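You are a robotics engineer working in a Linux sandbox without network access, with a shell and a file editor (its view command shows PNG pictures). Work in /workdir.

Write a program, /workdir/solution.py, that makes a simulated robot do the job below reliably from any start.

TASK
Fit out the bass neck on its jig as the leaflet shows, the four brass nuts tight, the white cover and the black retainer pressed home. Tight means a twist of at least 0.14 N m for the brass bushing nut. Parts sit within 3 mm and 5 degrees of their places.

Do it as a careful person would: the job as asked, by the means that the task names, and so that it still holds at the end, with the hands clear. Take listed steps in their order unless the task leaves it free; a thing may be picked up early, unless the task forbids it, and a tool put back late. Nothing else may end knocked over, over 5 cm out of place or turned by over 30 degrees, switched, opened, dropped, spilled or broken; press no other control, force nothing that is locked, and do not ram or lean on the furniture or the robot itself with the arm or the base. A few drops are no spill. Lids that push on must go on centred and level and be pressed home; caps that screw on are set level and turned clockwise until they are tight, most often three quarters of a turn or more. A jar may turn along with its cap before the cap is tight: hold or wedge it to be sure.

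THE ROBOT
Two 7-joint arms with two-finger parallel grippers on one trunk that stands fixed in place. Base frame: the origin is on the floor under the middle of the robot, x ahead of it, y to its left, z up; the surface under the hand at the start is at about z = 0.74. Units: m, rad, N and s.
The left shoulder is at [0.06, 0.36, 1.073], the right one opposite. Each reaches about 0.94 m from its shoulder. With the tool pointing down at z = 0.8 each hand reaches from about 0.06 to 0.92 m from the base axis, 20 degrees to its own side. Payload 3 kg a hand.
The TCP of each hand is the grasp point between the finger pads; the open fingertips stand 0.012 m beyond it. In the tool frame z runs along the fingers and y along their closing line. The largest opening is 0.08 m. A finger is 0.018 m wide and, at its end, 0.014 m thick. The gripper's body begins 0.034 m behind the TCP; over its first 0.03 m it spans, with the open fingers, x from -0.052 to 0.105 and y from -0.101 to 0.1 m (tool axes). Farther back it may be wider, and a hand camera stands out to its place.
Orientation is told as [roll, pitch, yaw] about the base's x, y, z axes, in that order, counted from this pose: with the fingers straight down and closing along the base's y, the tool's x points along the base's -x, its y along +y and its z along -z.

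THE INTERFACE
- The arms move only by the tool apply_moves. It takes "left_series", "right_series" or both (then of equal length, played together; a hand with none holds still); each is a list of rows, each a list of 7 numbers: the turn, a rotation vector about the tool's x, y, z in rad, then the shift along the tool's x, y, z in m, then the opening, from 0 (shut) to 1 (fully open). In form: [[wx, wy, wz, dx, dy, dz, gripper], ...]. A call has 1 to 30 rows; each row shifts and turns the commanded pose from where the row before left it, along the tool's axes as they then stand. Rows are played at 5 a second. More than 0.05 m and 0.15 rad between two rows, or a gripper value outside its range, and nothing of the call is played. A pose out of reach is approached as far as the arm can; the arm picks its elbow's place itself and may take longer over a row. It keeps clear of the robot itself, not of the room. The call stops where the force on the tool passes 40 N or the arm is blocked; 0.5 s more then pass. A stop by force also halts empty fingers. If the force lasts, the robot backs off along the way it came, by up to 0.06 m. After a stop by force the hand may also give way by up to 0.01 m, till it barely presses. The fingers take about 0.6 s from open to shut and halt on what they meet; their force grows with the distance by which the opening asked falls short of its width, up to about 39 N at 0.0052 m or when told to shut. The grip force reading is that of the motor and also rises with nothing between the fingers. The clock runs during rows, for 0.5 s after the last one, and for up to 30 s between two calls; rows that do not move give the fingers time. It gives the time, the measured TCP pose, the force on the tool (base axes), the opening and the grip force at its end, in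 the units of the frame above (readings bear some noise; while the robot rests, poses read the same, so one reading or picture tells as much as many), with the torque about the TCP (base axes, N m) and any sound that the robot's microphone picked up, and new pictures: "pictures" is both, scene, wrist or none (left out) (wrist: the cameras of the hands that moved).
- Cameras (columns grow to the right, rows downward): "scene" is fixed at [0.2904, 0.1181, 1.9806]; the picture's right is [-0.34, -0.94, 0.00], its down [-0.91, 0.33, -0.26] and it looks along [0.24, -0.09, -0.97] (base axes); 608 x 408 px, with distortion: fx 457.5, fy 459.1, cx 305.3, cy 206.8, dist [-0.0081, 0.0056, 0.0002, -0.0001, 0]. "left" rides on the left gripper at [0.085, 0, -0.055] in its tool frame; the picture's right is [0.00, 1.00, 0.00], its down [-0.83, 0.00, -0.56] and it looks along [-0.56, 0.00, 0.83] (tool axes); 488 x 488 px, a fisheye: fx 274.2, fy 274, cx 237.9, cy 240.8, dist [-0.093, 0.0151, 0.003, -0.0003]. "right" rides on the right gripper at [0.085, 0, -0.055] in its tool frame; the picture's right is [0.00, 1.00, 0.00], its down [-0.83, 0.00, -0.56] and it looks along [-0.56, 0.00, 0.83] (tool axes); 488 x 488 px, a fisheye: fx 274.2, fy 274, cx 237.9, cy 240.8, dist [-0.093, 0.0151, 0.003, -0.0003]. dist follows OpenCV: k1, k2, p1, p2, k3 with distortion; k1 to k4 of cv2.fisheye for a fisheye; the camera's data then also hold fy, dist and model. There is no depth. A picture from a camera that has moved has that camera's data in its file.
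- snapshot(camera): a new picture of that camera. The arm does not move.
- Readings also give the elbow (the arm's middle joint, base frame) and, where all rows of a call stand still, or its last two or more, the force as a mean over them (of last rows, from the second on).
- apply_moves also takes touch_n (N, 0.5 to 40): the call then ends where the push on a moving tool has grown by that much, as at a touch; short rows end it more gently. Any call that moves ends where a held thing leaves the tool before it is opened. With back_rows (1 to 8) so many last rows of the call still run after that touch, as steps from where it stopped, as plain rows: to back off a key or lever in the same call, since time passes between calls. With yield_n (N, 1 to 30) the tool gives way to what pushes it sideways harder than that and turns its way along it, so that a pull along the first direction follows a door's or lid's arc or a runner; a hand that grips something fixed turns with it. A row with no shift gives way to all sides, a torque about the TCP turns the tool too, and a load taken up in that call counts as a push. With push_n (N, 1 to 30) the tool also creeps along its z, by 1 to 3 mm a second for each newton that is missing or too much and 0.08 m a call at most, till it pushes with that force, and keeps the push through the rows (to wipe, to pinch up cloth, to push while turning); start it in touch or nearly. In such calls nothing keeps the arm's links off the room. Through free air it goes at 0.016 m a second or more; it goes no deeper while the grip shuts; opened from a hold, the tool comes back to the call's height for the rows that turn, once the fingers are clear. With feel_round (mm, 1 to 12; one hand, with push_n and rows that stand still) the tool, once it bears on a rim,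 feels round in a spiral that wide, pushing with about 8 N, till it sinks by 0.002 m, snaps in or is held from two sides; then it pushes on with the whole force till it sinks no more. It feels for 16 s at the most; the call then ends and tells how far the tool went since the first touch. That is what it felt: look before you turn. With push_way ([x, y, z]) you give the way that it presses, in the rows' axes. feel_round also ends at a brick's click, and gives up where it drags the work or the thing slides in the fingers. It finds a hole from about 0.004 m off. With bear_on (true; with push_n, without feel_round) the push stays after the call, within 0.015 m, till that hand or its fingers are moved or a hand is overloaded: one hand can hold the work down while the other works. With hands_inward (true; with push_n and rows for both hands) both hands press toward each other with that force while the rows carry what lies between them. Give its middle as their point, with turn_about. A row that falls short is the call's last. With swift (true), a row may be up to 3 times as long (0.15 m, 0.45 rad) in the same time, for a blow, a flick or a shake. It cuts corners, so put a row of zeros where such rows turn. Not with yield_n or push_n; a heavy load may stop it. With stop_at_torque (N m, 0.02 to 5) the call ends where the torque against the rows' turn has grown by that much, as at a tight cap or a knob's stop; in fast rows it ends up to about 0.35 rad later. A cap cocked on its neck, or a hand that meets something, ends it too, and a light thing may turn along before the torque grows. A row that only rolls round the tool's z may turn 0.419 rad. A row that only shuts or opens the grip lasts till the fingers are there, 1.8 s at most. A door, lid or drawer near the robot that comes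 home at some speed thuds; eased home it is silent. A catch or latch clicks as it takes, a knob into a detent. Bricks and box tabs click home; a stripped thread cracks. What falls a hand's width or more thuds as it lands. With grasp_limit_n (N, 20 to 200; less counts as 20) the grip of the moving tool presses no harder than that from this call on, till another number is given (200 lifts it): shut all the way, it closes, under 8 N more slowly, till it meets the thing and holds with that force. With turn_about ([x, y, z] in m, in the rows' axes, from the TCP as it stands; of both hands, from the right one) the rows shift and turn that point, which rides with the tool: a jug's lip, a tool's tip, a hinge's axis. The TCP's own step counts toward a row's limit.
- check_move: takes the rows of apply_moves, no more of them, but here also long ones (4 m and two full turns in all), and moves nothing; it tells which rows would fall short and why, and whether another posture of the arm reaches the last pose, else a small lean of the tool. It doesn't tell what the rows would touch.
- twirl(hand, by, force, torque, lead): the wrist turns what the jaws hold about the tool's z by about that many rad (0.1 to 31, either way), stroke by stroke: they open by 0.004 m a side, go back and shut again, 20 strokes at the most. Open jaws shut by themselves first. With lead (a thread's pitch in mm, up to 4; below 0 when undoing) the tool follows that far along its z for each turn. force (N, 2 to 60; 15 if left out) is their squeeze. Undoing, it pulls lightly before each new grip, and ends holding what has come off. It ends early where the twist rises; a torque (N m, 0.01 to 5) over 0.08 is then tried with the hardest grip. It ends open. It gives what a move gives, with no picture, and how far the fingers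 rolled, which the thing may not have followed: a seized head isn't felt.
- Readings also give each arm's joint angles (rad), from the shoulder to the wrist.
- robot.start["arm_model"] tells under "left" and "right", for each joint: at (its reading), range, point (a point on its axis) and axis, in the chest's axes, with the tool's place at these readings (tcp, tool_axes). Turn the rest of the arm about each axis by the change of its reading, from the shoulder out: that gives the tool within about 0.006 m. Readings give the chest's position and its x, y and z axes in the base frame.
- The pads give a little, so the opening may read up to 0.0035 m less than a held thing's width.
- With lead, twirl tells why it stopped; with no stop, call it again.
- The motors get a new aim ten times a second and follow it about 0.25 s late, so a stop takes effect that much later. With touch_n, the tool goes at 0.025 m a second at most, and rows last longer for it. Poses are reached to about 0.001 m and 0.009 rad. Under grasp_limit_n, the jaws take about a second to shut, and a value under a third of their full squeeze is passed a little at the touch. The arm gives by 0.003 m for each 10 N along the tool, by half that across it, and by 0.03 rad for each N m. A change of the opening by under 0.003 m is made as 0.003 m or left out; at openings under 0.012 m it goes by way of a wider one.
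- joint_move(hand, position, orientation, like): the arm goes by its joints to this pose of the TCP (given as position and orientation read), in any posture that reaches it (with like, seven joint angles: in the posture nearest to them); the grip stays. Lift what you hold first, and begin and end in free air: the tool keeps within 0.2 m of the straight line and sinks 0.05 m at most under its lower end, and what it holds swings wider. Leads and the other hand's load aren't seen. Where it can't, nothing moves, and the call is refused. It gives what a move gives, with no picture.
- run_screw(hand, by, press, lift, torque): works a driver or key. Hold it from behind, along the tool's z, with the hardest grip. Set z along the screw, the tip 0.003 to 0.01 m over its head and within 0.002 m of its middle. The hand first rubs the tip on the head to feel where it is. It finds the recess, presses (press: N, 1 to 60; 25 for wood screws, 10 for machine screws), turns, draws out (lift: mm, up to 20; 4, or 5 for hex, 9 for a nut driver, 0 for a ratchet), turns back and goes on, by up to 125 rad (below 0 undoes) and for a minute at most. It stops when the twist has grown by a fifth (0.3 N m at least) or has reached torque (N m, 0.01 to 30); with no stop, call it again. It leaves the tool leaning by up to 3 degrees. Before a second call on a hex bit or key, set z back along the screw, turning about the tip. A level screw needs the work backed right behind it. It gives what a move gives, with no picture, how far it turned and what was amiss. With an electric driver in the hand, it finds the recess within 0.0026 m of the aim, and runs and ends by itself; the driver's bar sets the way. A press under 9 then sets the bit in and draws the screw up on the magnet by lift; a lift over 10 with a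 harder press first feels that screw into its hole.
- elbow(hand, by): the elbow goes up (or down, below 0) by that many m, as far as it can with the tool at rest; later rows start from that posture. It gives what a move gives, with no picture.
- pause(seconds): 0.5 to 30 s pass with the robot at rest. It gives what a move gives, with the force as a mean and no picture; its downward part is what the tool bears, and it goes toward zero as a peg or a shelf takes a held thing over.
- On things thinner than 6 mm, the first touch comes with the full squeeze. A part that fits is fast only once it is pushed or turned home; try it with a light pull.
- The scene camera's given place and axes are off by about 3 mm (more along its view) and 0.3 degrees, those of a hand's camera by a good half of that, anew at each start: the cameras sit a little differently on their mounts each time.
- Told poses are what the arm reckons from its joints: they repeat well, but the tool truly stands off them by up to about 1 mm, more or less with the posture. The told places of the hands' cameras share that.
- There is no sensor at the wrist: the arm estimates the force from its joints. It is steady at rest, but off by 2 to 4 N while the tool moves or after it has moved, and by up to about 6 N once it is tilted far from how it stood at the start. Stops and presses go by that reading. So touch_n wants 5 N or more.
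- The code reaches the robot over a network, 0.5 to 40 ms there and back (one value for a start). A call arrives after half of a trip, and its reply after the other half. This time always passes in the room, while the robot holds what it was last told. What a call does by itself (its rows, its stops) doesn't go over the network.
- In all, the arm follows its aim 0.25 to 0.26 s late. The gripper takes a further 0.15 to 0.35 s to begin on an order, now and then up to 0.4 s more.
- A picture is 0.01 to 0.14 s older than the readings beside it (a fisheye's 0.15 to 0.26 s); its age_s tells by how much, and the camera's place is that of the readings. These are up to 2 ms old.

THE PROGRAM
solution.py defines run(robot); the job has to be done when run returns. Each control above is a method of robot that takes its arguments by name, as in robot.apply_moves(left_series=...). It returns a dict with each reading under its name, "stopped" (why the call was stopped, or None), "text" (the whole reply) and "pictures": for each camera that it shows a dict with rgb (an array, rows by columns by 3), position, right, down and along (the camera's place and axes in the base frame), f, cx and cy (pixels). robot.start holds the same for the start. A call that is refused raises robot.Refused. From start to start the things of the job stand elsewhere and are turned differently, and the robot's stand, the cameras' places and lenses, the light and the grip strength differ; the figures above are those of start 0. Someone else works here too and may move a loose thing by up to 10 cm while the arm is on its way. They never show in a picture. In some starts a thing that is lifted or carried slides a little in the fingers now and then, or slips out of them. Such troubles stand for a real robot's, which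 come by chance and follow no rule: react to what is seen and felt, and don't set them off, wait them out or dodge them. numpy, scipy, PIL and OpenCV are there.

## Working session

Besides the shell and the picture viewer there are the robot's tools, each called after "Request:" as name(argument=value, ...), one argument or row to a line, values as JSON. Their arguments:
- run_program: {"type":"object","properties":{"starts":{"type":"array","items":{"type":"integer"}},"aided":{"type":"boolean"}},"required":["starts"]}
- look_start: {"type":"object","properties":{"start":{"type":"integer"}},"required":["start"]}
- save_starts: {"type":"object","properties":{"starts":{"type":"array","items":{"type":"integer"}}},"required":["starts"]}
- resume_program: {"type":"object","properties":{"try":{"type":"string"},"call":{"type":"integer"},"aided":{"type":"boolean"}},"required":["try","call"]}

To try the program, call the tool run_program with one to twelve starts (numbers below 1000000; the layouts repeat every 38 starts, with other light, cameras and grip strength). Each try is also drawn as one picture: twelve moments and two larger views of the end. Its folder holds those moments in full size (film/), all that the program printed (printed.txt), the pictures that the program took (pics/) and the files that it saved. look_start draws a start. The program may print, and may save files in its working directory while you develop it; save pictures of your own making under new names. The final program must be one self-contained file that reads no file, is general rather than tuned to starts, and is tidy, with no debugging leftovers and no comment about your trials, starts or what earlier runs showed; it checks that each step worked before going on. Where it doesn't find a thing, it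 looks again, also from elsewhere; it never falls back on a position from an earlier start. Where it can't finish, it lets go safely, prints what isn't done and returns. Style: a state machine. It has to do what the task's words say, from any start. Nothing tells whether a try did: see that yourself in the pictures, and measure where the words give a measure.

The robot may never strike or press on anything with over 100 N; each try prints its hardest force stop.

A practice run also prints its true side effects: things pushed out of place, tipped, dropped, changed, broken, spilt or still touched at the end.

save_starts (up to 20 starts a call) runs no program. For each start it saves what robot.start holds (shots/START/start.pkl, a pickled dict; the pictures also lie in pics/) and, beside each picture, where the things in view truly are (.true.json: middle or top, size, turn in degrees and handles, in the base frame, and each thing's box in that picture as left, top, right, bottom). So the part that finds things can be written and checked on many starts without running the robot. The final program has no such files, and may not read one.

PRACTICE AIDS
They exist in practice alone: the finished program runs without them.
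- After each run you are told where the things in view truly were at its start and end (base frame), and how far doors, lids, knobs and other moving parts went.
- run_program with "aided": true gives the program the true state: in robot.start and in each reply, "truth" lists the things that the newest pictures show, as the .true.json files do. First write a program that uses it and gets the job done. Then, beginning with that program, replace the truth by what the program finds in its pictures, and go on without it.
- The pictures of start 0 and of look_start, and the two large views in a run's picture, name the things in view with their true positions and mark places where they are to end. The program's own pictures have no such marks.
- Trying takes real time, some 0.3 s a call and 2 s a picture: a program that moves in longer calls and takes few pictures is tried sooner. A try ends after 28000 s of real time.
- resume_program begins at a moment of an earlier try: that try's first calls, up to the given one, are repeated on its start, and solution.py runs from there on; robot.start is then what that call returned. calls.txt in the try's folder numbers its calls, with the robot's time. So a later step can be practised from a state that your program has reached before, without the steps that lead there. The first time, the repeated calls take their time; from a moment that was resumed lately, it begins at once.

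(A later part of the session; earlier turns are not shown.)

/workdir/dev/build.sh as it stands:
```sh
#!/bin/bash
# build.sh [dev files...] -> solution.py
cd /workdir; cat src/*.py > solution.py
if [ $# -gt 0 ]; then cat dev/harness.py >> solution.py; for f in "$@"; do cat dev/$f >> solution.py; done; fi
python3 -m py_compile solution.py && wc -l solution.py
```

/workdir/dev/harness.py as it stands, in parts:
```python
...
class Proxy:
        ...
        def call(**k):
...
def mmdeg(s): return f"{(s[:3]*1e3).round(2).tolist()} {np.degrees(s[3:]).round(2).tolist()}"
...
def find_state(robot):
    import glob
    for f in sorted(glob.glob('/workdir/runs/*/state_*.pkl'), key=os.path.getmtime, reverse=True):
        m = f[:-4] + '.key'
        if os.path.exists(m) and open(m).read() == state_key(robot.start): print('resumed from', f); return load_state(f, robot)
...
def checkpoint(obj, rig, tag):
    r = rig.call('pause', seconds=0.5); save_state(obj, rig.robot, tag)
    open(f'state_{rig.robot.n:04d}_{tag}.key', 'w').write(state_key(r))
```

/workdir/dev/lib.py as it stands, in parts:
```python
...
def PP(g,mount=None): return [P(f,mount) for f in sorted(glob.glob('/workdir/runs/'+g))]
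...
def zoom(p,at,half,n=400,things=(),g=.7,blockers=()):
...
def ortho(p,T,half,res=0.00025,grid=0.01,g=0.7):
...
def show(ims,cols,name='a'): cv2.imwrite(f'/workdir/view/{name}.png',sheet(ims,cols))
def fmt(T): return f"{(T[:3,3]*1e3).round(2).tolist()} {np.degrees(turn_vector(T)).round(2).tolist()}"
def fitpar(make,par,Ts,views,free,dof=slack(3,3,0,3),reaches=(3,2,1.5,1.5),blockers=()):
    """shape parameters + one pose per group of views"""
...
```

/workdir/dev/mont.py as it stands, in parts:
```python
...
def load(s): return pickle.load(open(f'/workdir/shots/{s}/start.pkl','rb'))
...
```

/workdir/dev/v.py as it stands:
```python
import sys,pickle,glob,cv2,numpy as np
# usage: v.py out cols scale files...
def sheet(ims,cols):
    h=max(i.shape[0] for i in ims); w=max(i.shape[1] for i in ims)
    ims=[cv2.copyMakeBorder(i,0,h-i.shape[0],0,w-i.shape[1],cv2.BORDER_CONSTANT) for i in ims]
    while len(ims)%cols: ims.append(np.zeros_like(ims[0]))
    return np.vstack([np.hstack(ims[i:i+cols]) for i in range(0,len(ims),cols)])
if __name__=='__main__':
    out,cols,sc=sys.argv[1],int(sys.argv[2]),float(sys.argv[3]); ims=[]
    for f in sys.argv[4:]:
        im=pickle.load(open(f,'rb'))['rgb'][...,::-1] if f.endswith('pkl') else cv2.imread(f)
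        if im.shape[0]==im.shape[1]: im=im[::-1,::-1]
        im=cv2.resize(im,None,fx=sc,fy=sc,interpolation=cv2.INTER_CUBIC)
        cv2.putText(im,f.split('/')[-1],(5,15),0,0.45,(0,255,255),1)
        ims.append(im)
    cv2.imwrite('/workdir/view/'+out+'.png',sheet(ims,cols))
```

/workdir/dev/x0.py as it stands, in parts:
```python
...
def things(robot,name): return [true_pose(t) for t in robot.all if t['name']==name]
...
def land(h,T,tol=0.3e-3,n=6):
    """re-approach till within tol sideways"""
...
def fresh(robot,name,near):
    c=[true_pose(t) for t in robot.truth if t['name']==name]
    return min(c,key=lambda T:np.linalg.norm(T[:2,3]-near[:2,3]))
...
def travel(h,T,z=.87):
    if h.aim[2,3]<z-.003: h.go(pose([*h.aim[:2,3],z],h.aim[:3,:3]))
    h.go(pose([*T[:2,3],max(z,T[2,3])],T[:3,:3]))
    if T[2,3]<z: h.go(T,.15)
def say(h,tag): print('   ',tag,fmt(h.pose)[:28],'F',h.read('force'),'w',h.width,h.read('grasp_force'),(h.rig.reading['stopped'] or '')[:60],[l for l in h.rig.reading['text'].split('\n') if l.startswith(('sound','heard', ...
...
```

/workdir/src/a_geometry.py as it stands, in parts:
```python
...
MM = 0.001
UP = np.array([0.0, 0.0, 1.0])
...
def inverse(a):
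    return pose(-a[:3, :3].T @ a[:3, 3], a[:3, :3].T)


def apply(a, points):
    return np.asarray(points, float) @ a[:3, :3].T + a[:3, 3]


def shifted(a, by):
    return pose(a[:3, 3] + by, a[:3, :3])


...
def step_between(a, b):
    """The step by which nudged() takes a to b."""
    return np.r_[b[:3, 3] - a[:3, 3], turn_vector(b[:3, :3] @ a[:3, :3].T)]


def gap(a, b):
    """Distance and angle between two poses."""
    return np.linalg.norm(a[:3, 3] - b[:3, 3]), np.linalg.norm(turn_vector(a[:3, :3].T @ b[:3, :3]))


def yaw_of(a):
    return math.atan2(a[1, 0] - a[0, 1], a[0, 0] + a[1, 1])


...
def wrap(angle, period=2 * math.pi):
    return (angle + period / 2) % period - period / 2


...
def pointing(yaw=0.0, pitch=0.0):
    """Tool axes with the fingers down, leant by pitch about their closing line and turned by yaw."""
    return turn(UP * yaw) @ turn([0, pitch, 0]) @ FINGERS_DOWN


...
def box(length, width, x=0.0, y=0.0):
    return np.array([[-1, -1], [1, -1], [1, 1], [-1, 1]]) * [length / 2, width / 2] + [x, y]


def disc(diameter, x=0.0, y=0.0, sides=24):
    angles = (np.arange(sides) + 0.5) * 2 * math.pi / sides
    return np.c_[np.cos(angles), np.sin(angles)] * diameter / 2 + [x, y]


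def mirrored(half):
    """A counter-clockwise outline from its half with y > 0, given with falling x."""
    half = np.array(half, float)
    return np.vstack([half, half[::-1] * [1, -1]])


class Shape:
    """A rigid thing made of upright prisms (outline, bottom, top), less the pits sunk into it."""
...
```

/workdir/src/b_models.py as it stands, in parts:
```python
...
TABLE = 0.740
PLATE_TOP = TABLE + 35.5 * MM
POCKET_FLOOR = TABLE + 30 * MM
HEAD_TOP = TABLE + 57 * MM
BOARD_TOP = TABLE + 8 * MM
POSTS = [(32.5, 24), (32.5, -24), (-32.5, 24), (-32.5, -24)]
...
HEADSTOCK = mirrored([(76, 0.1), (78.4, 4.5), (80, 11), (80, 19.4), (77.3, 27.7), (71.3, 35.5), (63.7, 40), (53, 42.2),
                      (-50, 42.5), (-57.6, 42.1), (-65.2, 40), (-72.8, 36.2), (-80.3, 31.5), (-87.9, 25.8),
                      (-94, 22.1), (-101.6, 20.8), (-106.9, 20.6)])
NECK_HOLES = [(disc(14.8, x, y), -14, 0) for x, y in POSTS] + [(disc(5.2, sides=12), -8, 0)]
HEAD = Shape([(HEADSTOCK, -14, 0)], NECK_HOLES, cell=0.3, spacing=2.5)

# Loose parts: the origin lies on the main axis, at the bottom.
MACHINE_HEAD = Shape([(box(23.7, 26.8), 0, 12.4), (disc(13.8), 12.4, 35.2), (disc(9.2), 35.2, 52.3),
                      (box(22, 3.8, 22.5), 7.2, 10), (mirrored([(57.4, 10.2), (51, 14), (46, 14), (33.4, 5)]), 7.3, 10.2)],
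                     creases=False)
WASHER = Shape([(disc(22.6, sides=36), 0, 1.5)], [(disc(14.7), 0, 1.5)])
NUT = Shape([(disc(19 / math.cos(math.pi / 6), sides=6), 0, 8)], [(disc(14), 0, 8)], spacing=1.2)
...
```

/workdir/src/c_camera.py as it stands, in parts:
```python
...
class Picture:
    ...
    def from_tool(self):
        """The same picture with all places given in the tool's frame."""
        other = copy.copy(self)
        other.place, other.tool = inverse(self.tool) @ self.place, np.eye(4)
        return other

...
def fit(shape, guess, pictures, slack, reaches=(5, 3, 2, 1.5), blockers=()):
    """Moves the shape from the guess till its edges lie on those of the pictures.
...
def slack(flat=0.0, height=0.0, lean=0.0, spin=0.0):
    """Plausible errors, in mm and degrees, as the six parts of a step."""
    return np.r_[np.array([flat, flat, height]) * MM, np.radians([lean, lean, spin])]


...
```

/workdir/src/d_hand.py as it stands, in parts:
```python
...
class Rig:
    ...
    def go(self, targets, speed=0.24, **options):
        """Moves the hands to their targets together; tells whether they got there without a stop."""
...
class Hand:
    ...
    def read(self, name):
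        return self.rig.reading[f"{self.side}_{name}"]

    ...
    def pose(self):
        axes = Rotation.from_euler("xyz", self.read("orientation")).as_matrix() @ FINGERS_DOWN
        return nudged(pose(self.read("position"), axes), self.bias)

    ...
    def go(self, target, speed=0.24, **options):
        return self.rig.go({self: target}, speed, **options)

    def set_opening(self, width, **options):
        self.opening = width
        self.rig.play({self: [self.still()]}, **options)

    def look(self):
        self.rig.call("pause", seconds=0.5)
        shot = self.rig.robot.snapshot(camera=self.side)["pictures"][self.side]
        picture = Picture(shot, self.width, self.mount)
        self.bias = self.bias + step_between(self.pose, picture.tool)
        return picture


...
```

View /workdir/view/a.png

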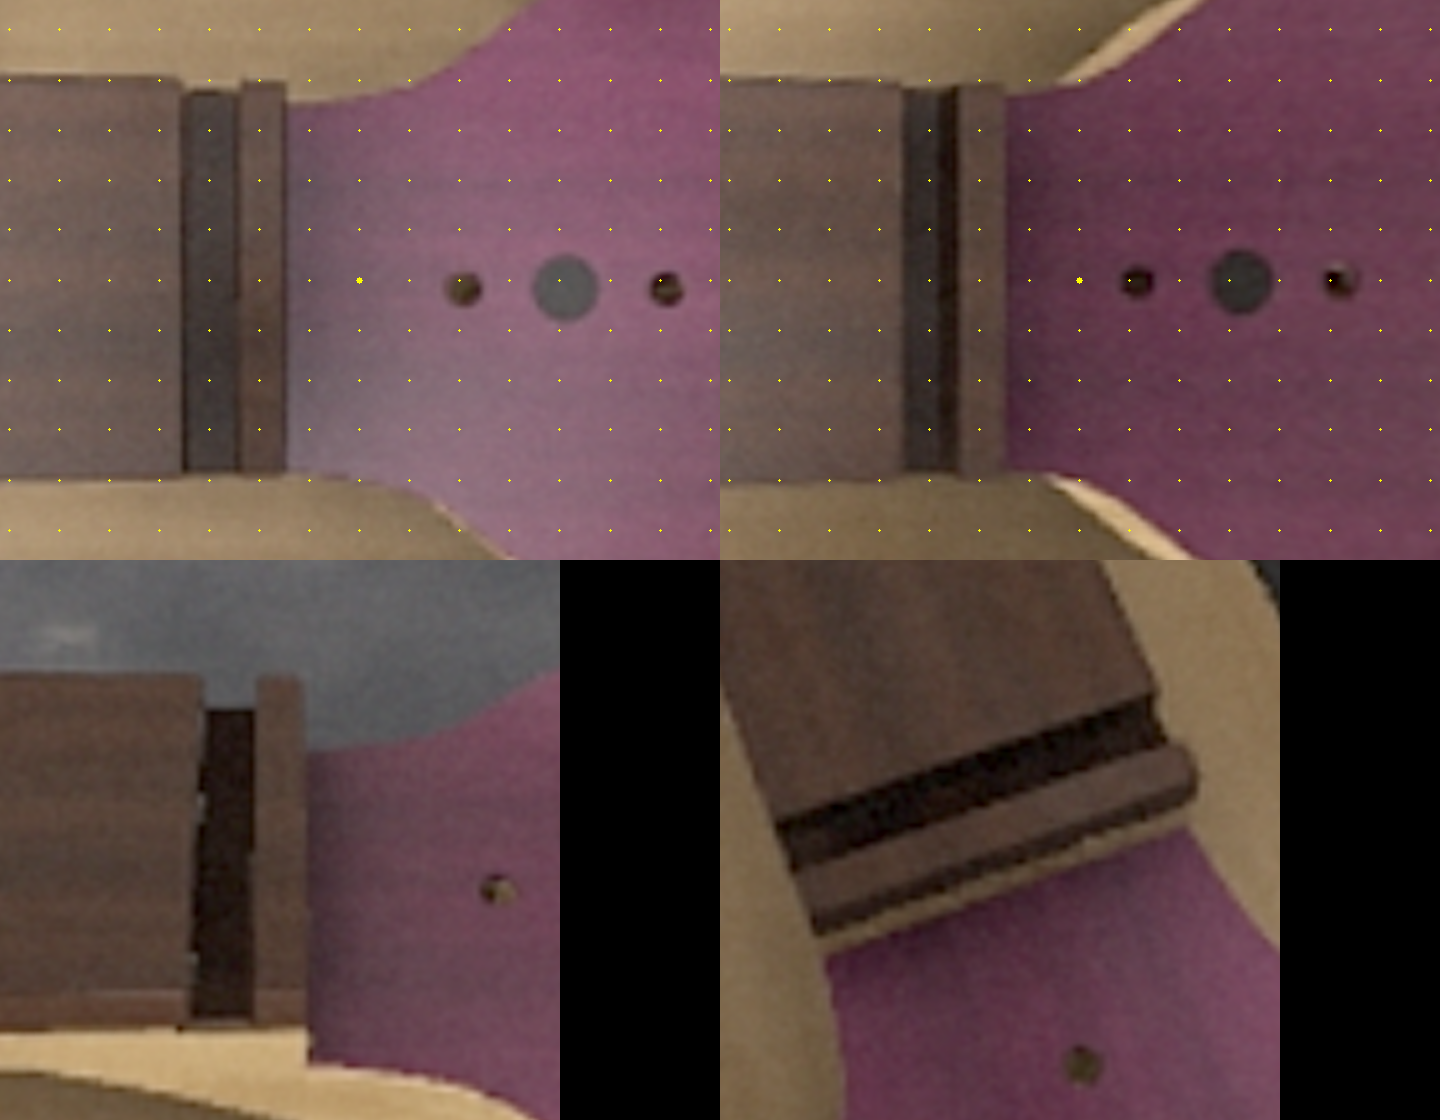

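```bash
cd /workdir/dev; cat > m8.py <<'E'
from lib import *
V=PP('013_start5/p*.pkl'); vs=V[-4:]
N,_=pickle.load(open('/tmp/n.pkl','rb'))
G=pose([.56501,.07262,.7755],yaw=np.radians(-89.88))
posts=[(MACHINE_HEAD,G@pose([x*MM,y*MM,-.0055],yaw=math.copysign(np.pi/2,y))) for x,y in POSTS]
def neck(p):
    fb=np.array([[p['a'],p['w']],[-250,p['w2']],[-250,-p['w2']],[p['a'],-p['w']]])
    return Shape([(HEADSTOCK,-14,0),(fb,p['f'],p['h']),(box(p['c']-p['b'],2*p['w'],(p['b']+p['c'])/2),p['f'],p['h']),(box(141,41,-178),-14,p['f'])],[(disc(p['dr'],p['xr'],sides=12),-8,0),(disc(p['dp'],p['x1'],sides=12),-8,0),(disc(p['dp'],p['x2'],sides=12),-8,0),(disc(p['dt'],p['xt'],sides=12),-.5,0)],cell=.25,spacing=1.5)
par=dict(c=-107.3,w=20.5,w2=22.7,h=11,a=-117.7,b=-112,f=6,dr=5.2,xr=0,dp=3.6,x1=-87.3,x2=-65.3,dt=7,xt=-76.5)
par,Ts=fitpar(neck,par,[N]*4,[[v] for v in vs],list(par),slack(.5,.3,0,.2),(3,2,1.5,1.5),posts)
for T in Ts: print(fmt(inverse(N)@T))
show([zoom(v,apply(N,[-.095,0,.004]),.035,400,[(neck(par),T)]) for v,T in zip(vs,Ts)]+[ortho(V[-8],N@pose([-.6,0,.011]),(.08,.05),.0004),ortho(V[-8],N@pose([-.6,0,-.014]),(.08,.05),.0004),ortho(V[-7],N@pose([-.6,0,-.014]),(.08,.05),.0004),ortho(V[-5],N@pose([-.6,0,-.014]),(.08,.05),.0004)],4)
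E
python3 m8.py
```

```text
{'c': -107.52, 'w': 20.2, 'w2': 22.88, 'h': 10.65, 'a': -118.1, 'b': -112.18, 'f': 5.18, 'dr': 5.79, 'xr': -0.06, 'dp': 3.71, 'x1': -88.03, 'x2': -65.81, 'dt': 7.46, 'xt': -76.82} support 0.771
[0.22, 0.27, -0.07] [0.0, 0.0, 0.0]
[0.5, -0.22, 0.12] [-0.0, -0.0, -0.04]
[-0.14, -0.39, 0.55] [-0.0, -0.0, -0.09]
[-0.51, 0.21, -0.19] [0.0, 0.0, 0.0]
```

View /workdir/view/a.png

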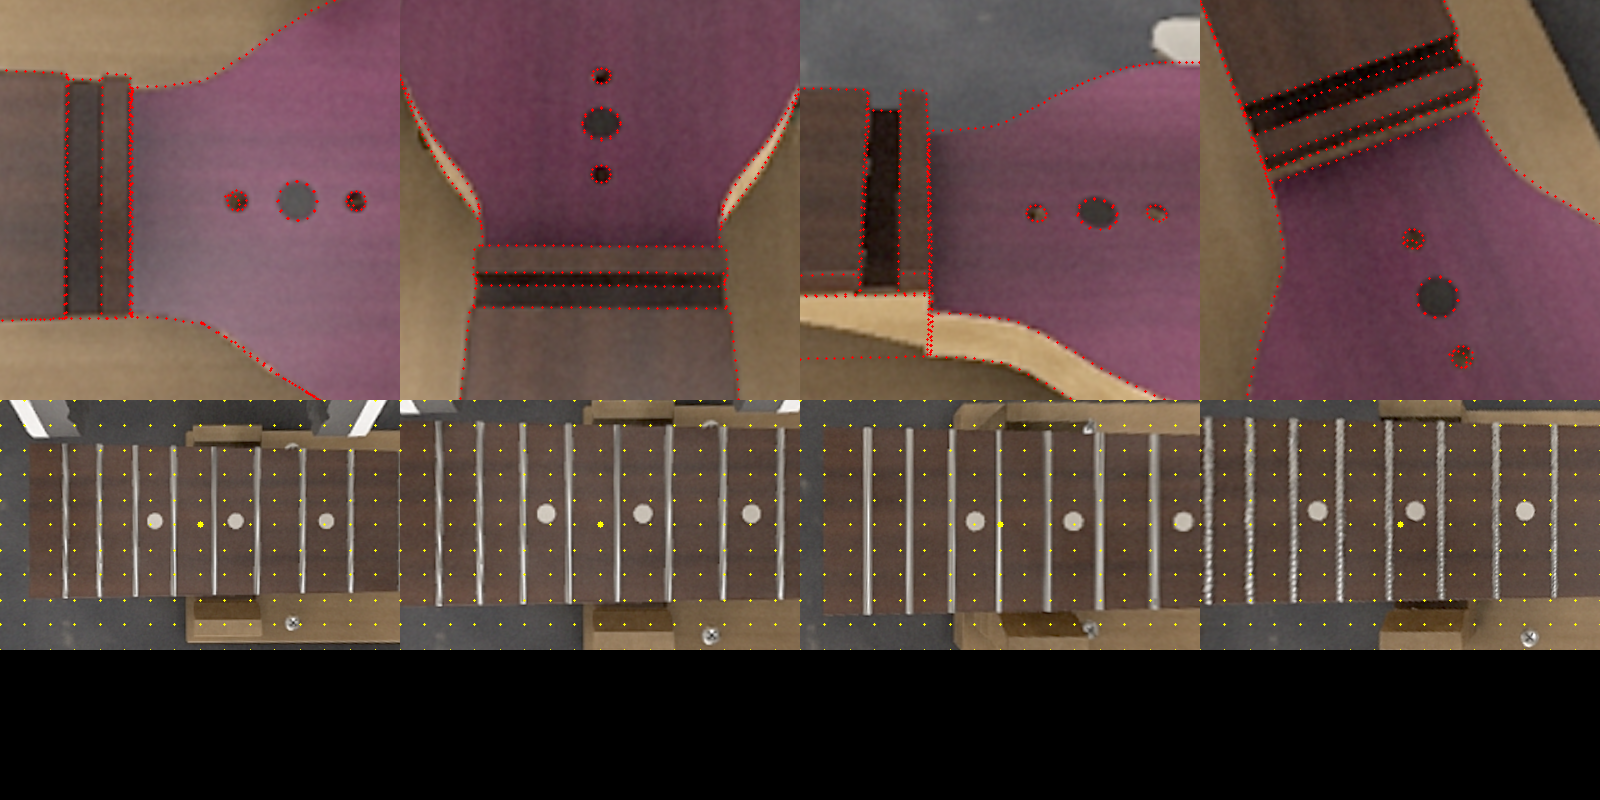

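```bash
cd /workdir && python3 - <<'E'
s=open('src/b_models.py').read()
a=s.index('NECK_HOLES ='); b=s.index('# Loose parts')
s=s[:a]+'''SLOT_X, SLOT_FLOOR, COVER_X = -115.1, 5.2, -76.9
HEAD = Shape([(HEADSTOCK, -14, 0), (box(4.7, 40.4, SLOT_X + 5.3), 0, 10.7),
              (mirrored([(-107.5, 20.2), (-200, 21.9)]), 2, SLOT_FLOOR), (mirrored([(SLOT_X - 3, 20.3), (-200, 21.9)]), 2, 10.7)],
             [(disc(14.8, x, y), -14, 0) for x, y in POSTS] + [(disc(5.7, sides=12), -8, 0), (disc(7.4, COVER_X, sides=12), -0.5, 0)]
             + [(disc(3.7, COVER_X + x, sides=8), -8, 0) for x in (-11.1, 11.1)], cell=0.3, spacing=2)

'''+s[b:]
s=s.replace('HEAD_TOP = TABLE + 57','HEAD_TOP = TABLE + 58')
open('src/b_models.py','w').write(s)
E
cat >> dev/x0.py <<'E'
POST=Shape([(disc(13.8),0,7.2),(disc(9.2),7.2,24.3)],creases=False)
def notes(rig): return ' | '.join(l for l in rig.reading['text'].split('\n') if not l.startswith(('left_','right_','chest','t:','truth')) and 'joints allow' not in l)[:400]
def posts_on(N): return [(POST,N@pose([x*MM,y*MM,0])) for x,y in POSTS]
def pick(robot,h,S,name,M,yaws,dz,w,sl=slack(3,0,0,4),hover=.06):
    for k in range(2):
        y=yaws(M); h.opening=w
        travel(h,pose(M[:3,3]+UP*hover,pointing(y))); p=h.look(); M2=fresh(robot,name,M)
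        if gap(M,M2)[0]<.004: break
        M=M2
    f=fit(S,M,[p],sl); print(name,mmdeg(step_between(M,f.place)),round(f.support,2)); M=f.place
    T=pose(M[:3,3]+UP*dz,pointing(y)); h.go(T,.08); p=h.look(); print('   at',mmdeg(step_between(T,p.tool)))
    h.set_opening(0); held=inverse(p.tool)@M; held[1,3]=0; say(h,'closed')
    h.go(shifted(h.aim,UP*.03),.05)
    f=fit(S,held,[h.look().from_tool()],slack(1.5,.2,0,3)); print('   in hand',mmdeg(step_between(held,f.place)),round(f.support,2),h.width)
    return held
def aim_at(h,N,S,held,spot,y,hover=.06):
    T=pose(spot+UP*hover,pointing(y)); travel(h,T); p=h.look()
    f=fit(HEAD,N,[p],slack(1.5,0,0,.3),(3,2,1.5),posts_on(N)+[(S,p.tool@held)]); print('   head',mmdeg(step_between(N,f.place)),round(f.support,2),f.count)
    g=fit(S,held,[p.from_tool()],slack(1.5,.2,0,3)); print('   in hand',mmdeg(step_between(held,g.place)),round(g.support,2),h.width)
    return f.place,p
E
cat > dev/x4.py <<'E'
def run(robot):
    robot=Proxy(robot); rig,G,robot.all=find_state(robot); R,L=rig.right,rig.left
    N=G@pose([0,0,HEAD_TOP-PLATE_TOP]); W=things(robot,'headstock washer'); K=things(robot,'brass bushing nut')
    for k in (0,1,2,3):
        px,py=POSTS[k]
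        held=pick(robot,R,WASHER,'headstock washer',W[k],lambda M:0.0,.0105,.034)
        N1,p=aim_at(R,N,WASHER,held,apply(N,[px*MM,py*MM,0]),0); goal=N1@pose([px*MM,py*MM,0])
        f=fit(POST,goal,[p],slack(1,0,0,0),(3,2,1.5),[(WASHER,p.tool@held)]); print('   post',mmdeg(step_between(goal,f.place)),round(f.support,2))
        T=pose(goal[:3,3]-pointing(0)@held[:3,3],pointing(0))+0
        R.go(shifted(T,UP*.035),.1); land(R,shifted(T,UP*.012),.4e-3)
        ok=R.go(shifted(R.aim,-UP*.013),.02,touch_n=7); print('   down',ok,mmdeg(step_between(T,R.pose)),R.width); R.look()
        R.set_opening(.03); R.go(shifted(R.aim,UP*.05),.1); p=R.look()
        f=fit(WASHER,goal,[p],slack(1,0,0,0),(3,2,1.5),posts_on(N1)); print('   placed',mmdeg(step_between(goal,f.place)),round(f.support,2),[(t['centre'],t['tilt']) for t in robot.truth if 'washer' in t['name'] and t['centre'][2]>.78])
    checkpoint((rig,G,robot.all),rig,'washers'); print(robot.n)
    for k in (0,):
        px,py=POSTS[k]
        held=pick(robot,R,NUT,'brass bushing nut',K[k+1],lambda M:wrap(yaw_of(M)+math.pi/2,math.pi/3),.0135,.034)
        N1,p=aim_at(R,N,NUT,held,apply(N,[px*MM,py*MM,0]),0); goal=N1@pose([px*MM,py*MM,0])
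        T=pose(goal[:3,3]-pointing(0)@held[:3,3],pointing(0))+0
        R.go(shifted(T,UP*.035),.1); land(R,shifted(T,UP*.014),.4e-3)
        ok=R.go(shifted(R.aim,-UP*.014),.02,touch_n=6); print('   down',ok,mmdeg(step_between(T,R.pose)),R.width); R.look()
        checkpoint((rig,G,robot.all),rig,'nut'); print(robot.n)
        for i in range(5):
            rig.call('twirl',hand='right',by=6.3,lead=1.0,torque=.2); R.aim=R.pose; print('   twirl',mmdeg(step_between(T,R.pose)),R.width,R.read('torque'),rig.reading['t'],notes(rig)); R.look()
            print([(t['centre'],t['yaw'],t['tilt']) for t in robot.truth if 'brass' in t['name'] and t['centre'][2]>.78])
E
dev/build.sh x0.py x4.py
```

```text
646 solution.py
```

Request:
resume_program(
  try="013_start5",
  call=237,
  aided=true,
)

```text
start 5: the program crashed; ended at 265 s after 0 calls; force stops 0; side effects: none; picture: runs/014_start5/film.png
truly, at the start (base frame, m): machine head middle [0.322, -0.201, 0.767], turned -168.0 degrees; machine head middle [0.339, -0.314, 0.767], turned -174.0 degrees; machine head middle [0.418, -0.264, 0.767], turned -33.0 degrees; machine head middle [0.376, -0.17, 0.767], turned -173.0 degrees; bass neck middle [0.385, 0.314, 0.753], turned -93.0 degrees; headstock washer middle [0.525, -0.077, 0.757], turned -90.0 degrees; headstock washer middle [0.525, -0.129, 0.757], turned -90.0 degrees; headstock washer middle [0.525, -0.181, 0.757], turned -90.0 degrees; headstock washer middle [0.525, -0.233, 0.757], turned -90.0 degrees; bone string nut middle [0.616, -0.047, 0.754], turned -71.0 degrees; brass bushing nut middle [0.48, 0.152, 0.744], turned -113.0 degrees; brass bushing nut middle [0.458, -0.127, 0.744], turned 162.0 degrees; brass bushing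 nut middle [0.505, -0.383, 0.744], turned 30.0 degrees; brass bushing nut middle [0.657, -0.302, 0.744], turned -6.0 degrees; truss rod cover middle [0.538, -0.02, 0.745], turned 26.0 degrees; round string retainer middle [0.446, -0.197, 0.75], turned -77.0 degrees
truly, at the end (base frame, m): machine head middle [0.612, 0.04, 0.797], turned -90.0 degrees; machine head middle [0.519, 0.04, 0.797], turned 90.0 degrees; machine head middle [0.612, 0.105, 0.797], turned -90.0 degrees; machine head middle [0.519, 0.105, 0.797], turned 90.0 degrees; bass neck middle [0.566, 0.366, 0.797], turned -90.0 degrees; headstock washer middle [0.525, -0.077, 0.757], turned -90.0 degrees; headstock washer middle [0.525, -0.129, 0.757], turned -90.0 degrees; headstock washer middle [0.525, -0.181, 0.757], turned -90.0 degrees; headstock washer middle [0.525, -0.233, 0.757], turned -90.0 degrees; bone string nut middle [0.616, -0.047, 0.754], turned -71.0 degrees; brass bushing nut middle [0.48, 0.152, 0.744], turned -113.0 degrees; brass bushing nut middle [0.458, -0.127, 0.744], turned 162.0 degrees; brass bushing nut middle [0.505, -0.383, 0.744], turned 30.0 degrees; brass bushing nut middle [0.657, -0.302, 0.744], turned -6.0 degrees; truss rod cover middle [0.538, -0.02, 0.745], turned 26.0 degrees; round string retainer middle [0.446, -0.197, 0.75], turned -77.0 degrees
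Traceback (most recent call last):
  File "solution.py", line 623, in run
    robot=Proxy(robot); rig,G,robot.all=find_state(robot); R,L=rig.right,rig.left
                        ^^^^^^^^^^^^^^^
TypeError: cannot unpack non-iterable NoneType object
```

```bash
cd /workdir && ls . src dev runs | head -120 && cat dev/harness.py dev/build.sh
```

```text
.:
__pycache__
dev
pics
runs
shots
solution.py
src
start0
view

dev:
G.pkl
build.sh
cam9.pkl
crop.py
e1.py
e2.py
e3.py
harness.py
lib.py
m1.py
m2.py
m3.py
m4.py
m5.py
m6.py
m7.py
m8.py
metro.py
mont.py
tr.py
v.py
x0.py
x1.py
x2.py
x3.py
x4.py
xlib.py

runs:
002_start1
004_start0
005_start9
006_start0
006_start10
006_start12
006_start15
006_start19
006_start2
006_start20
006_start21
006_start24
006_start27
006_start3
006_start35
007_start5
007_start7
008_start5
008_start7
009_start5
010_start5
011_start7
012_start4
012_start5
012_start7
013_start5
014_start5

src:
a_geometry.py
b_models.py
c_camera.py
d_hand.py


# ================= dev harness =================
import pickle, os, sys, time, io, traceback, json
class Proxy:
    def __init__(s, robot, n=0):
        s._r = robot; s.start = robot.start; s.n = n; s.truth = robot.start.get('truth'); s.verbose = False; s.t = robot.start.get('t', 0)
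    def __getattr__(s, name):
        f = getattr(s._r, name)
        def call(**k):
            r = f(**k); s.n += 1
            if r.get('truth'): s.truth = r['truth']
            s.t = r.get('t', s.t)
            with open('log.txt', 'a') as o:
                kk = {a: (b if not a.endswith('series') else f'{len(b)} rows sum {np.sum(b, 0)[:6].round(4).tolist()} g={b[-1][6]:.3f}') for a, b in k.items() if a != 'pictures'}
                side = 'left' if ('left_series' in k or k.get('hand') == 'left') else 'right'
                extra = ' '.join(f"{x}={r[side + '_' + x]}" for x in ('position', 'orientation', 'force', 'torque', 'width', 'grasp_force') if side + '_' + x in r)
                notes = ' | '.join(l for l in r['text'].split('\n') if not l.startswith(('left_', 'right_', 'chest', 't:', 'truth')) and 'joints allow' not in l)
                o.write(f"{s.n} t={s.t} {name} {kk} -> stop={r.get('stopped')} {extra} :: {notes[:400]}\n")
            return r
        return call
_look = Hand.look
def _saving_look(self, *a, **k):
    p = _look(self, *a, **k); d = dict(p.__dict__); d['rgb'] = p.rgb.astype(np.uint8)
    d = {x: y for x, y in d.items() if x in ('rgb', 'focal', 'centre', 'bend', 'told', 'place', 'tool', 'width')}
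    d['truth'] = self.rig.robot.truth
    pickle.dump(d, open(f'p{self.rig.robot.n:04d}_{self.side}.pkl', 'wb')); p.n = self.rig.robot.n
    return p
Hand.look = _saving_look
def fmt(T): return f"{(T[:3,3]*1e3).round(2).tolist()} {np.degrees(turn_vector(T)).round(2).tolist()}"
def mmdeg(s): return f"{(s[:3]*1e3).round(2).tolist()} {np.degrees(s[3:]).round(2).tolist()}"
_G = globals()
class _P(pickle.Pickler):
    def persistent_id(s, o):
        if isinstance(o, Proxy): return ('robot', None)
        if isinstance(o, type) and _G.get(o.__name__) is o and o.__module__ == _G['__name__']: return ('g', o.__name__)
        if type(o).__module__ == _G['__name__'] and type(o).__name__ in ('Shape', 'Kind'):
            for k, v in _G.items():
                if v is o and k.isupper(): return ('g', k)
def save_state(obj, robot, tag=''):
    with open(f'state_{robot.n:04d}_{tag}.pkl', 'wb') as f: _P(f).dump((robot.n, obj))
def load_state(path, robot):
    class U(pickle.Unpickler):
        def persistent_load(s, p): return robot if p[0] == 'robot' else _G[p[1]]
    n, obj = U(open(path, 'rb')).load(); robot.n = n
    return obj
def true_pose(t):
    c = np.array(t['centre']); y = math.radians(t['yaw']); n = t['name']
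    if n == 'machine head': T = pose(c, yaw=y + math.pi / 2) @ pose([-.023, 0, -.027])
    elif n == 'bass neck': T = pose(c, yaw=y) @ pose([.2935, 0, .001])
    else: T = pose(c, yaw=y) @ pose([0, 0, -{'headstock washer': .00075, 'bone string nut': .0056, 'brass bushing nut': .004, 'truss rod cover': .005, 'round string retainer': .01}[n]])
    return T
def find_state(robot):
    import glob
    for f in sorted(glob.glob('/workdir/runs/*/state_*.pkl'), key=os.path.getmtime, reverse=True):
        m = f[:-4] + '.key'
        if os.path.exists(m) and open(m).read() == state_key(robot.start): print('resumed from', f); return load_state(f, robot)
def state_key(r): return json.dumps([r.get('t'), r.get('right_position'), r.get('left_position')])
def checkpoint(obj, rig, tag):
    r = rig.call('pause', seconds=0.5); save_state(obj, rig.robot, tag)
    open(f'state_{rig.robot.n:04d}_{tag}.key', 'w').write(state_key(r))
#!/bin/bash
# build.sh [dev files...] -> solution.py
cd /workdir; cat src/*.py > solution.py
if [ $# -gt 0 ]; then cat dev/harness.py >> solution.py; for f in "$@"; do cat dev/$f >> solution.py; done; fi
python3 -m py_compile solution.py && wc -l solution.py
```

```bash
cd /workdir && cat src/a_geometry.py src/b_models.py
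```

```text
import collections
import copy
import itertools
import math

import cv2
import numpy as np
from scipy import ndimage, optimize
from scipy.spatial.transform import Rotation

MM = 0.001
UP = np.array([0.0, 0.0, 1.0])
FINGERS_DOWN = np.diag([-1.0, 1.0, -1.0])


# ---------------------------------------------------------------- poses (4 x 4 matrices)

def turn(vector):
    return Rotation.from_rotvec(vector).as_matrix()


def turn_vector(matrix):
    return Rotation.from_matrix(matrix[:3, :3]).as_rotvec()


def pose(place=(0, 0, 0), axes=None, yaw=0.0):
    result = np.eye(4)
    result[:3, :3] = turn(UP * yaw) if axes is None else axes
    result[:3, 3] = place
    return result


def inverse(a):
    return pose(-a[:3, :3].T @ a[:3, 3], a[:3, :3].T)


def apply(a, points):
    return np.asarray(points, float) @ a[:3, :3].T + a[:3, 3]


def shifted(a, by):
    return pose(a[:3, 3] + by, a[:3, :3])


def nudged(a, step):
    """The pose shifted by step[:3] and turned about its own origin by step[3:], both in outer axes."""
    return pose(a[:3, 3] + step[:3], turn(step[3:6]) @ a[:3, :3])


def step_between(a, b):
    """The step by which nudged() takes a to b."""
    return np.r_[b[:3, 3] - a[:3, 3], turn_vector(b[:3, :3] @ a[:3, :3].T)]


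def gap(a, b):
    """Distance and angle between two poses."""
    return np.linalg.norm(a[:3, 3] - b[:3, 3]), np.linalg.norm(turn_vector(a[:3, :3].T @ b[:3, :3]))


def yaw_of(a):
    return math.atan2(a[1, 0] - a[0, 1], a[0, 0] + a[1, 1])


def tilt_of(a):
    return math.acos(np.clip(a[2, 2], -1, 1))


def wrap(angle, period=2 * math.pi):
    return (angle + period / 2) % period - period / 2


def unit(vector):
    return vector / (np.linalg.norm(vector, axis=-1, keepdims=True) + 1e-12)


def pointing(yaw=0.0, pitch=0.0):
    """Tool axes with the fingers down, leant by pitch about their closing line and turned by yaw."""
    return turn(UP * yaw) @ turn([0, pitch, 0]) @ FINGERS_DOWN


# ---------------------------------------------------------------- shapes (drawn in mm, kept in m)

def box(length, width, x=0.0, y=0.0):
    return np.array([[-1, -1], [1, -1], [1, 1], [-1, 1]]) * [length / 2, width / 2] + [x, y]


def disc(diameter, x=0.0, y=0.0, sides=24):
    angles = (np.arange(sides) + 0.5) * 2 * math.pi / sides
    return np.c_[np.cos(angles), np.sin(angles)] * diameter / 2 + [x, y]


def mirrored(half):
    """A counter-clockwise outline from its half with y > 0, given with falling x."""
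    half = np.array(half, float)
    return np.vstack([half, half[::-1] * [1, -1]])


class Shape:
    """A rigid thing made of upright prisms (outline, bottom, top), less the pits sunk into it."""

    def __init__(self, solids, pits=(), cell=0.2, spacing=1.5, creases=True):
        self.cell = cell * MM
        prisms = [(np.asarray(o, float) * MM, a * MM, b * MM, sign)
                  for group, sign in ((solids, 1), (pits, -1)) for o, a, b in group]
        self._paint(prisms)
        self._trace(prisms, spacing * MM)
        self.sharp = creases & ((self.face_a * self.face_b).sum(1) < 0.7)
        self.corners = np.vstack([np.c_[o, np.full(len(o), z)] for o, a, b, sign in prisms if sign > 0 for z in (a, b)])
        self.middle = (self.corners.min(0) + self.corners.max(0)) / 2
        self.radius = np.linalg.norm(self.corners - self.middle, axis=1).max()

    def _paint(self, prisms):
        """Maps of the lowest and highest material over each cell, a little smaller than the thing."""
        flat = np.vstack([p[0] for p in prisms])
        self.origin = flat.min(0) - 3 * self.cell
        size = np.ceil((flat.max(0) - self.origin) / self.cell).astype(int) + 4
        self.low, self.high = np.full(size, np.inf), np.full(size, -np.inf)
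        for outline, bottom, top, sign in prisms:
            mask = np.zeros(size, np.uint8)
            cv2.fillPoly(mask, [np.round((outline - self.origin)[:, ::-1] / self.cell * 16).astype(np.int32)], 1, shift=4)
            inside = (cv2.erode if sign > 0 else cv2.dilate)(mask, np.ones((3, 3), np.uint8)) > 0
            if sign > 0:
                self.low[inside] = np.minimum(self.low[inside], bottom)
                self.high[inside] = np.maximum(self.high[inside], top)
            else:
                self.high[inside] = np.minimum(self.high[inside], bottom)

    def _trace(self, prisms, spacing):
        """Points along every edge, each with its direction and the normals of the two faces that meet there."""
        rows = []
        for index, (outline, bottom, top, sign) in enumerate(prisms):
            sides = np.c_[np.roll(outline, -1, 0) - outline, np.zeros(len(outline))]
            normals = sign * np.cross(unit(sides), UP)
            for k, (corner, side, normal) in enumerate(zip(outline, sides, normals)):
                count = max(1, int(np.linalg.norm(side) / spacing + 0.137))
                for share in (np.arange(count) + 0.5) / count:
                    place = np.r_[corner, 0] + share * side
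                    rows.append((place + UP * top, unit(side), normal, UP, index))
                    rows.append((place + UP * bottom, unit(side), normal, -sign * UP, index))
                count = int((top - bottom) / spacing + 0.137) if sign > 0 else 0
                for share in (np.arange(count) + 0.5) / count:
                    rows.append((np.r_[corner, bottom + share * (top - bottom)], UP, normal, normals[k - 1], index))
        self.points, self.ways, self.face_a, self.face_b, self.owner = (np.array(c) for c in zip(*rows))

    def holds(self, points):
        """Which of these points (own frame) lie in the material."""
        index = np.rint((points[..., :2] - self.origin) / self.cell).astype(int)
        i, j = np.clip(index[..., 0], 0, self.low.shape[0] - 1), np.clip(index[..., 1], 0, self.low.shape[1] - 1)
        return (points[..., 2] > self.low[i, j] + 0.1 * MM) & (points[..., 2] < self.high[i, j] - 0.1 * MM)

    def hides(self, points, eye):
        """Which of these points the thing hides from the eye (all in its own frame)."""
        ways = unit(eye - points)
        entry = np.maximum(((self.middle - points) * ways).sum(1) - self.radius, 0)
        steps = np.r_[np.arange(0.5, 6, 0.5), np.arange(6, 30, 1.0), np.arange(30, 80, 2.0)] * MM
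        steps = steps[steps < 2 * self.radius]
        return self.holds(points[:, None] + ways[:, None] * (entry[:, None] + steps)[..., None]).any(1)

    def seen_from(self, eye):
        """Indices of the edge points that show, and whether each lies on an outline rather than a crease."""
        sight = eye - self.points
        front_a, front_b = (sight * self.face_a).sum(1) > 0, (sight * self.face_b).sum(1) > 0
        outline = front_a != front_b
        index = np.nonzero(outline | (front_a & front_b & self.sharp))[0]
        index = index[~self.hides(self.points[index], eye)]
        return index, outline[index]


# ---------------------------------------------------------------- the kit

TABLE = 0.740
PLATE_TOP = TABLE + 35.5 * MM
POCKET_FLOOR = TABLE + 30 * MM
HEAD_TOP = TABLE + 58 * MM
BOARD_TOP = TABLE + 8 * MM
POSTS = [(32.5, 24), (32.5, -24), (-32.5, 24), (-32.5, -24)]

# Jig and neck: the origin lies between the four posts, on the top face; x points to the headstock's tip.
PLATE = Shape([(box(115, 90), -5.5, 0)], [(box(28.6, 25.6, x, y), -5.5, 0) for x, y in POSTS], cell=0.3, spacing=3)
HEADSTOCK = mirrored([(76, 0.1), (78.4, 4.5), (80, 11), (80, 19.4), (77.3, 27.7), (71.3, 35.5), (63.7, 40), (53, 42.2),
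                      (-50, 42.5), (-57.6, 42.1), (-65.2, 40), (-72.8, 36.2), (-80.3, 31.5), (-87.9, 25.8),
                      (-94, 22.1), (-101.6, 20.8), (-106.9, 20.6)])
SLOT_X, SLOT_FLOOR, COVER_X = -115.1, 5.2, -76.9
HEAD = Shape([(HEADSTOCK, -14, 0), (box(4.7, 40.4, SLOT_X + 5.3), 0, 10.7),
              (mirrored([(-107.5, 20.2), (-200, 21.9)]), 2, SLOT_FLOOR), (mirrored([(SLOT_X - 3, 20.3), (-200, 21.9)]), 2, 10.7)],
             [(disc(14.8, x, y), -14, 0) for x, y in POSTS] + [(disc(5.7, sides=12), -8, 0), (disc(7.4, COVER_X, sides=12), -0.5, 0)]
             + [(disc(3.7, COVER_X + x, sides=8), -8, 0) for x in (-11.1, 11.1)], cell=0.3, spacing=2)

# Loose parts: the origin lies on the main axis, at the bottom.
MACHINE_HEAD = Shape([(box(23.7, 26.8), 0, 12.4), (disc(13.8), 12.4, 35.2), (disc(9.2), 35.2, 52.3),
                      (box(22, 3.8, 22.5), 7.2, 10), (mirrored([(57.4, 10.2), (51, 14), (46, 14), (33.4, 5)]), 7.3, 10.2)],
                     creases=False)
WASHER = Shape([(disc(22.6, sides=36), 0, 1.5)], [(disc(14.7), 0, 1.5)])
NUT = Shape([(disc(19 / math.cos(math.pi / 6), sides=6), 0, 8)], [(disc(14), 0, 8)], spacing=1.2)
BONE = Shape([(box(40, 5), 0, 11.2)], spacing=1.2)
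COVER = Shape([(mirrored([(20, 2.6), (18.5, 4.4), (2, 8.9), (-17.5, 10.65), (-19.6, 9)]), 6.6, 10)]
              + [(disc(3.2, x, sides=8), 0, 6.6) for x in (-11, 11)], spacing=1.2)
RETAINER = Shape([(disc(5, sides=16), 0, 8), (disc(9.5), 8, 14), (disc(18.8, sides=32), 14, 20)], spacing=1.2)
```

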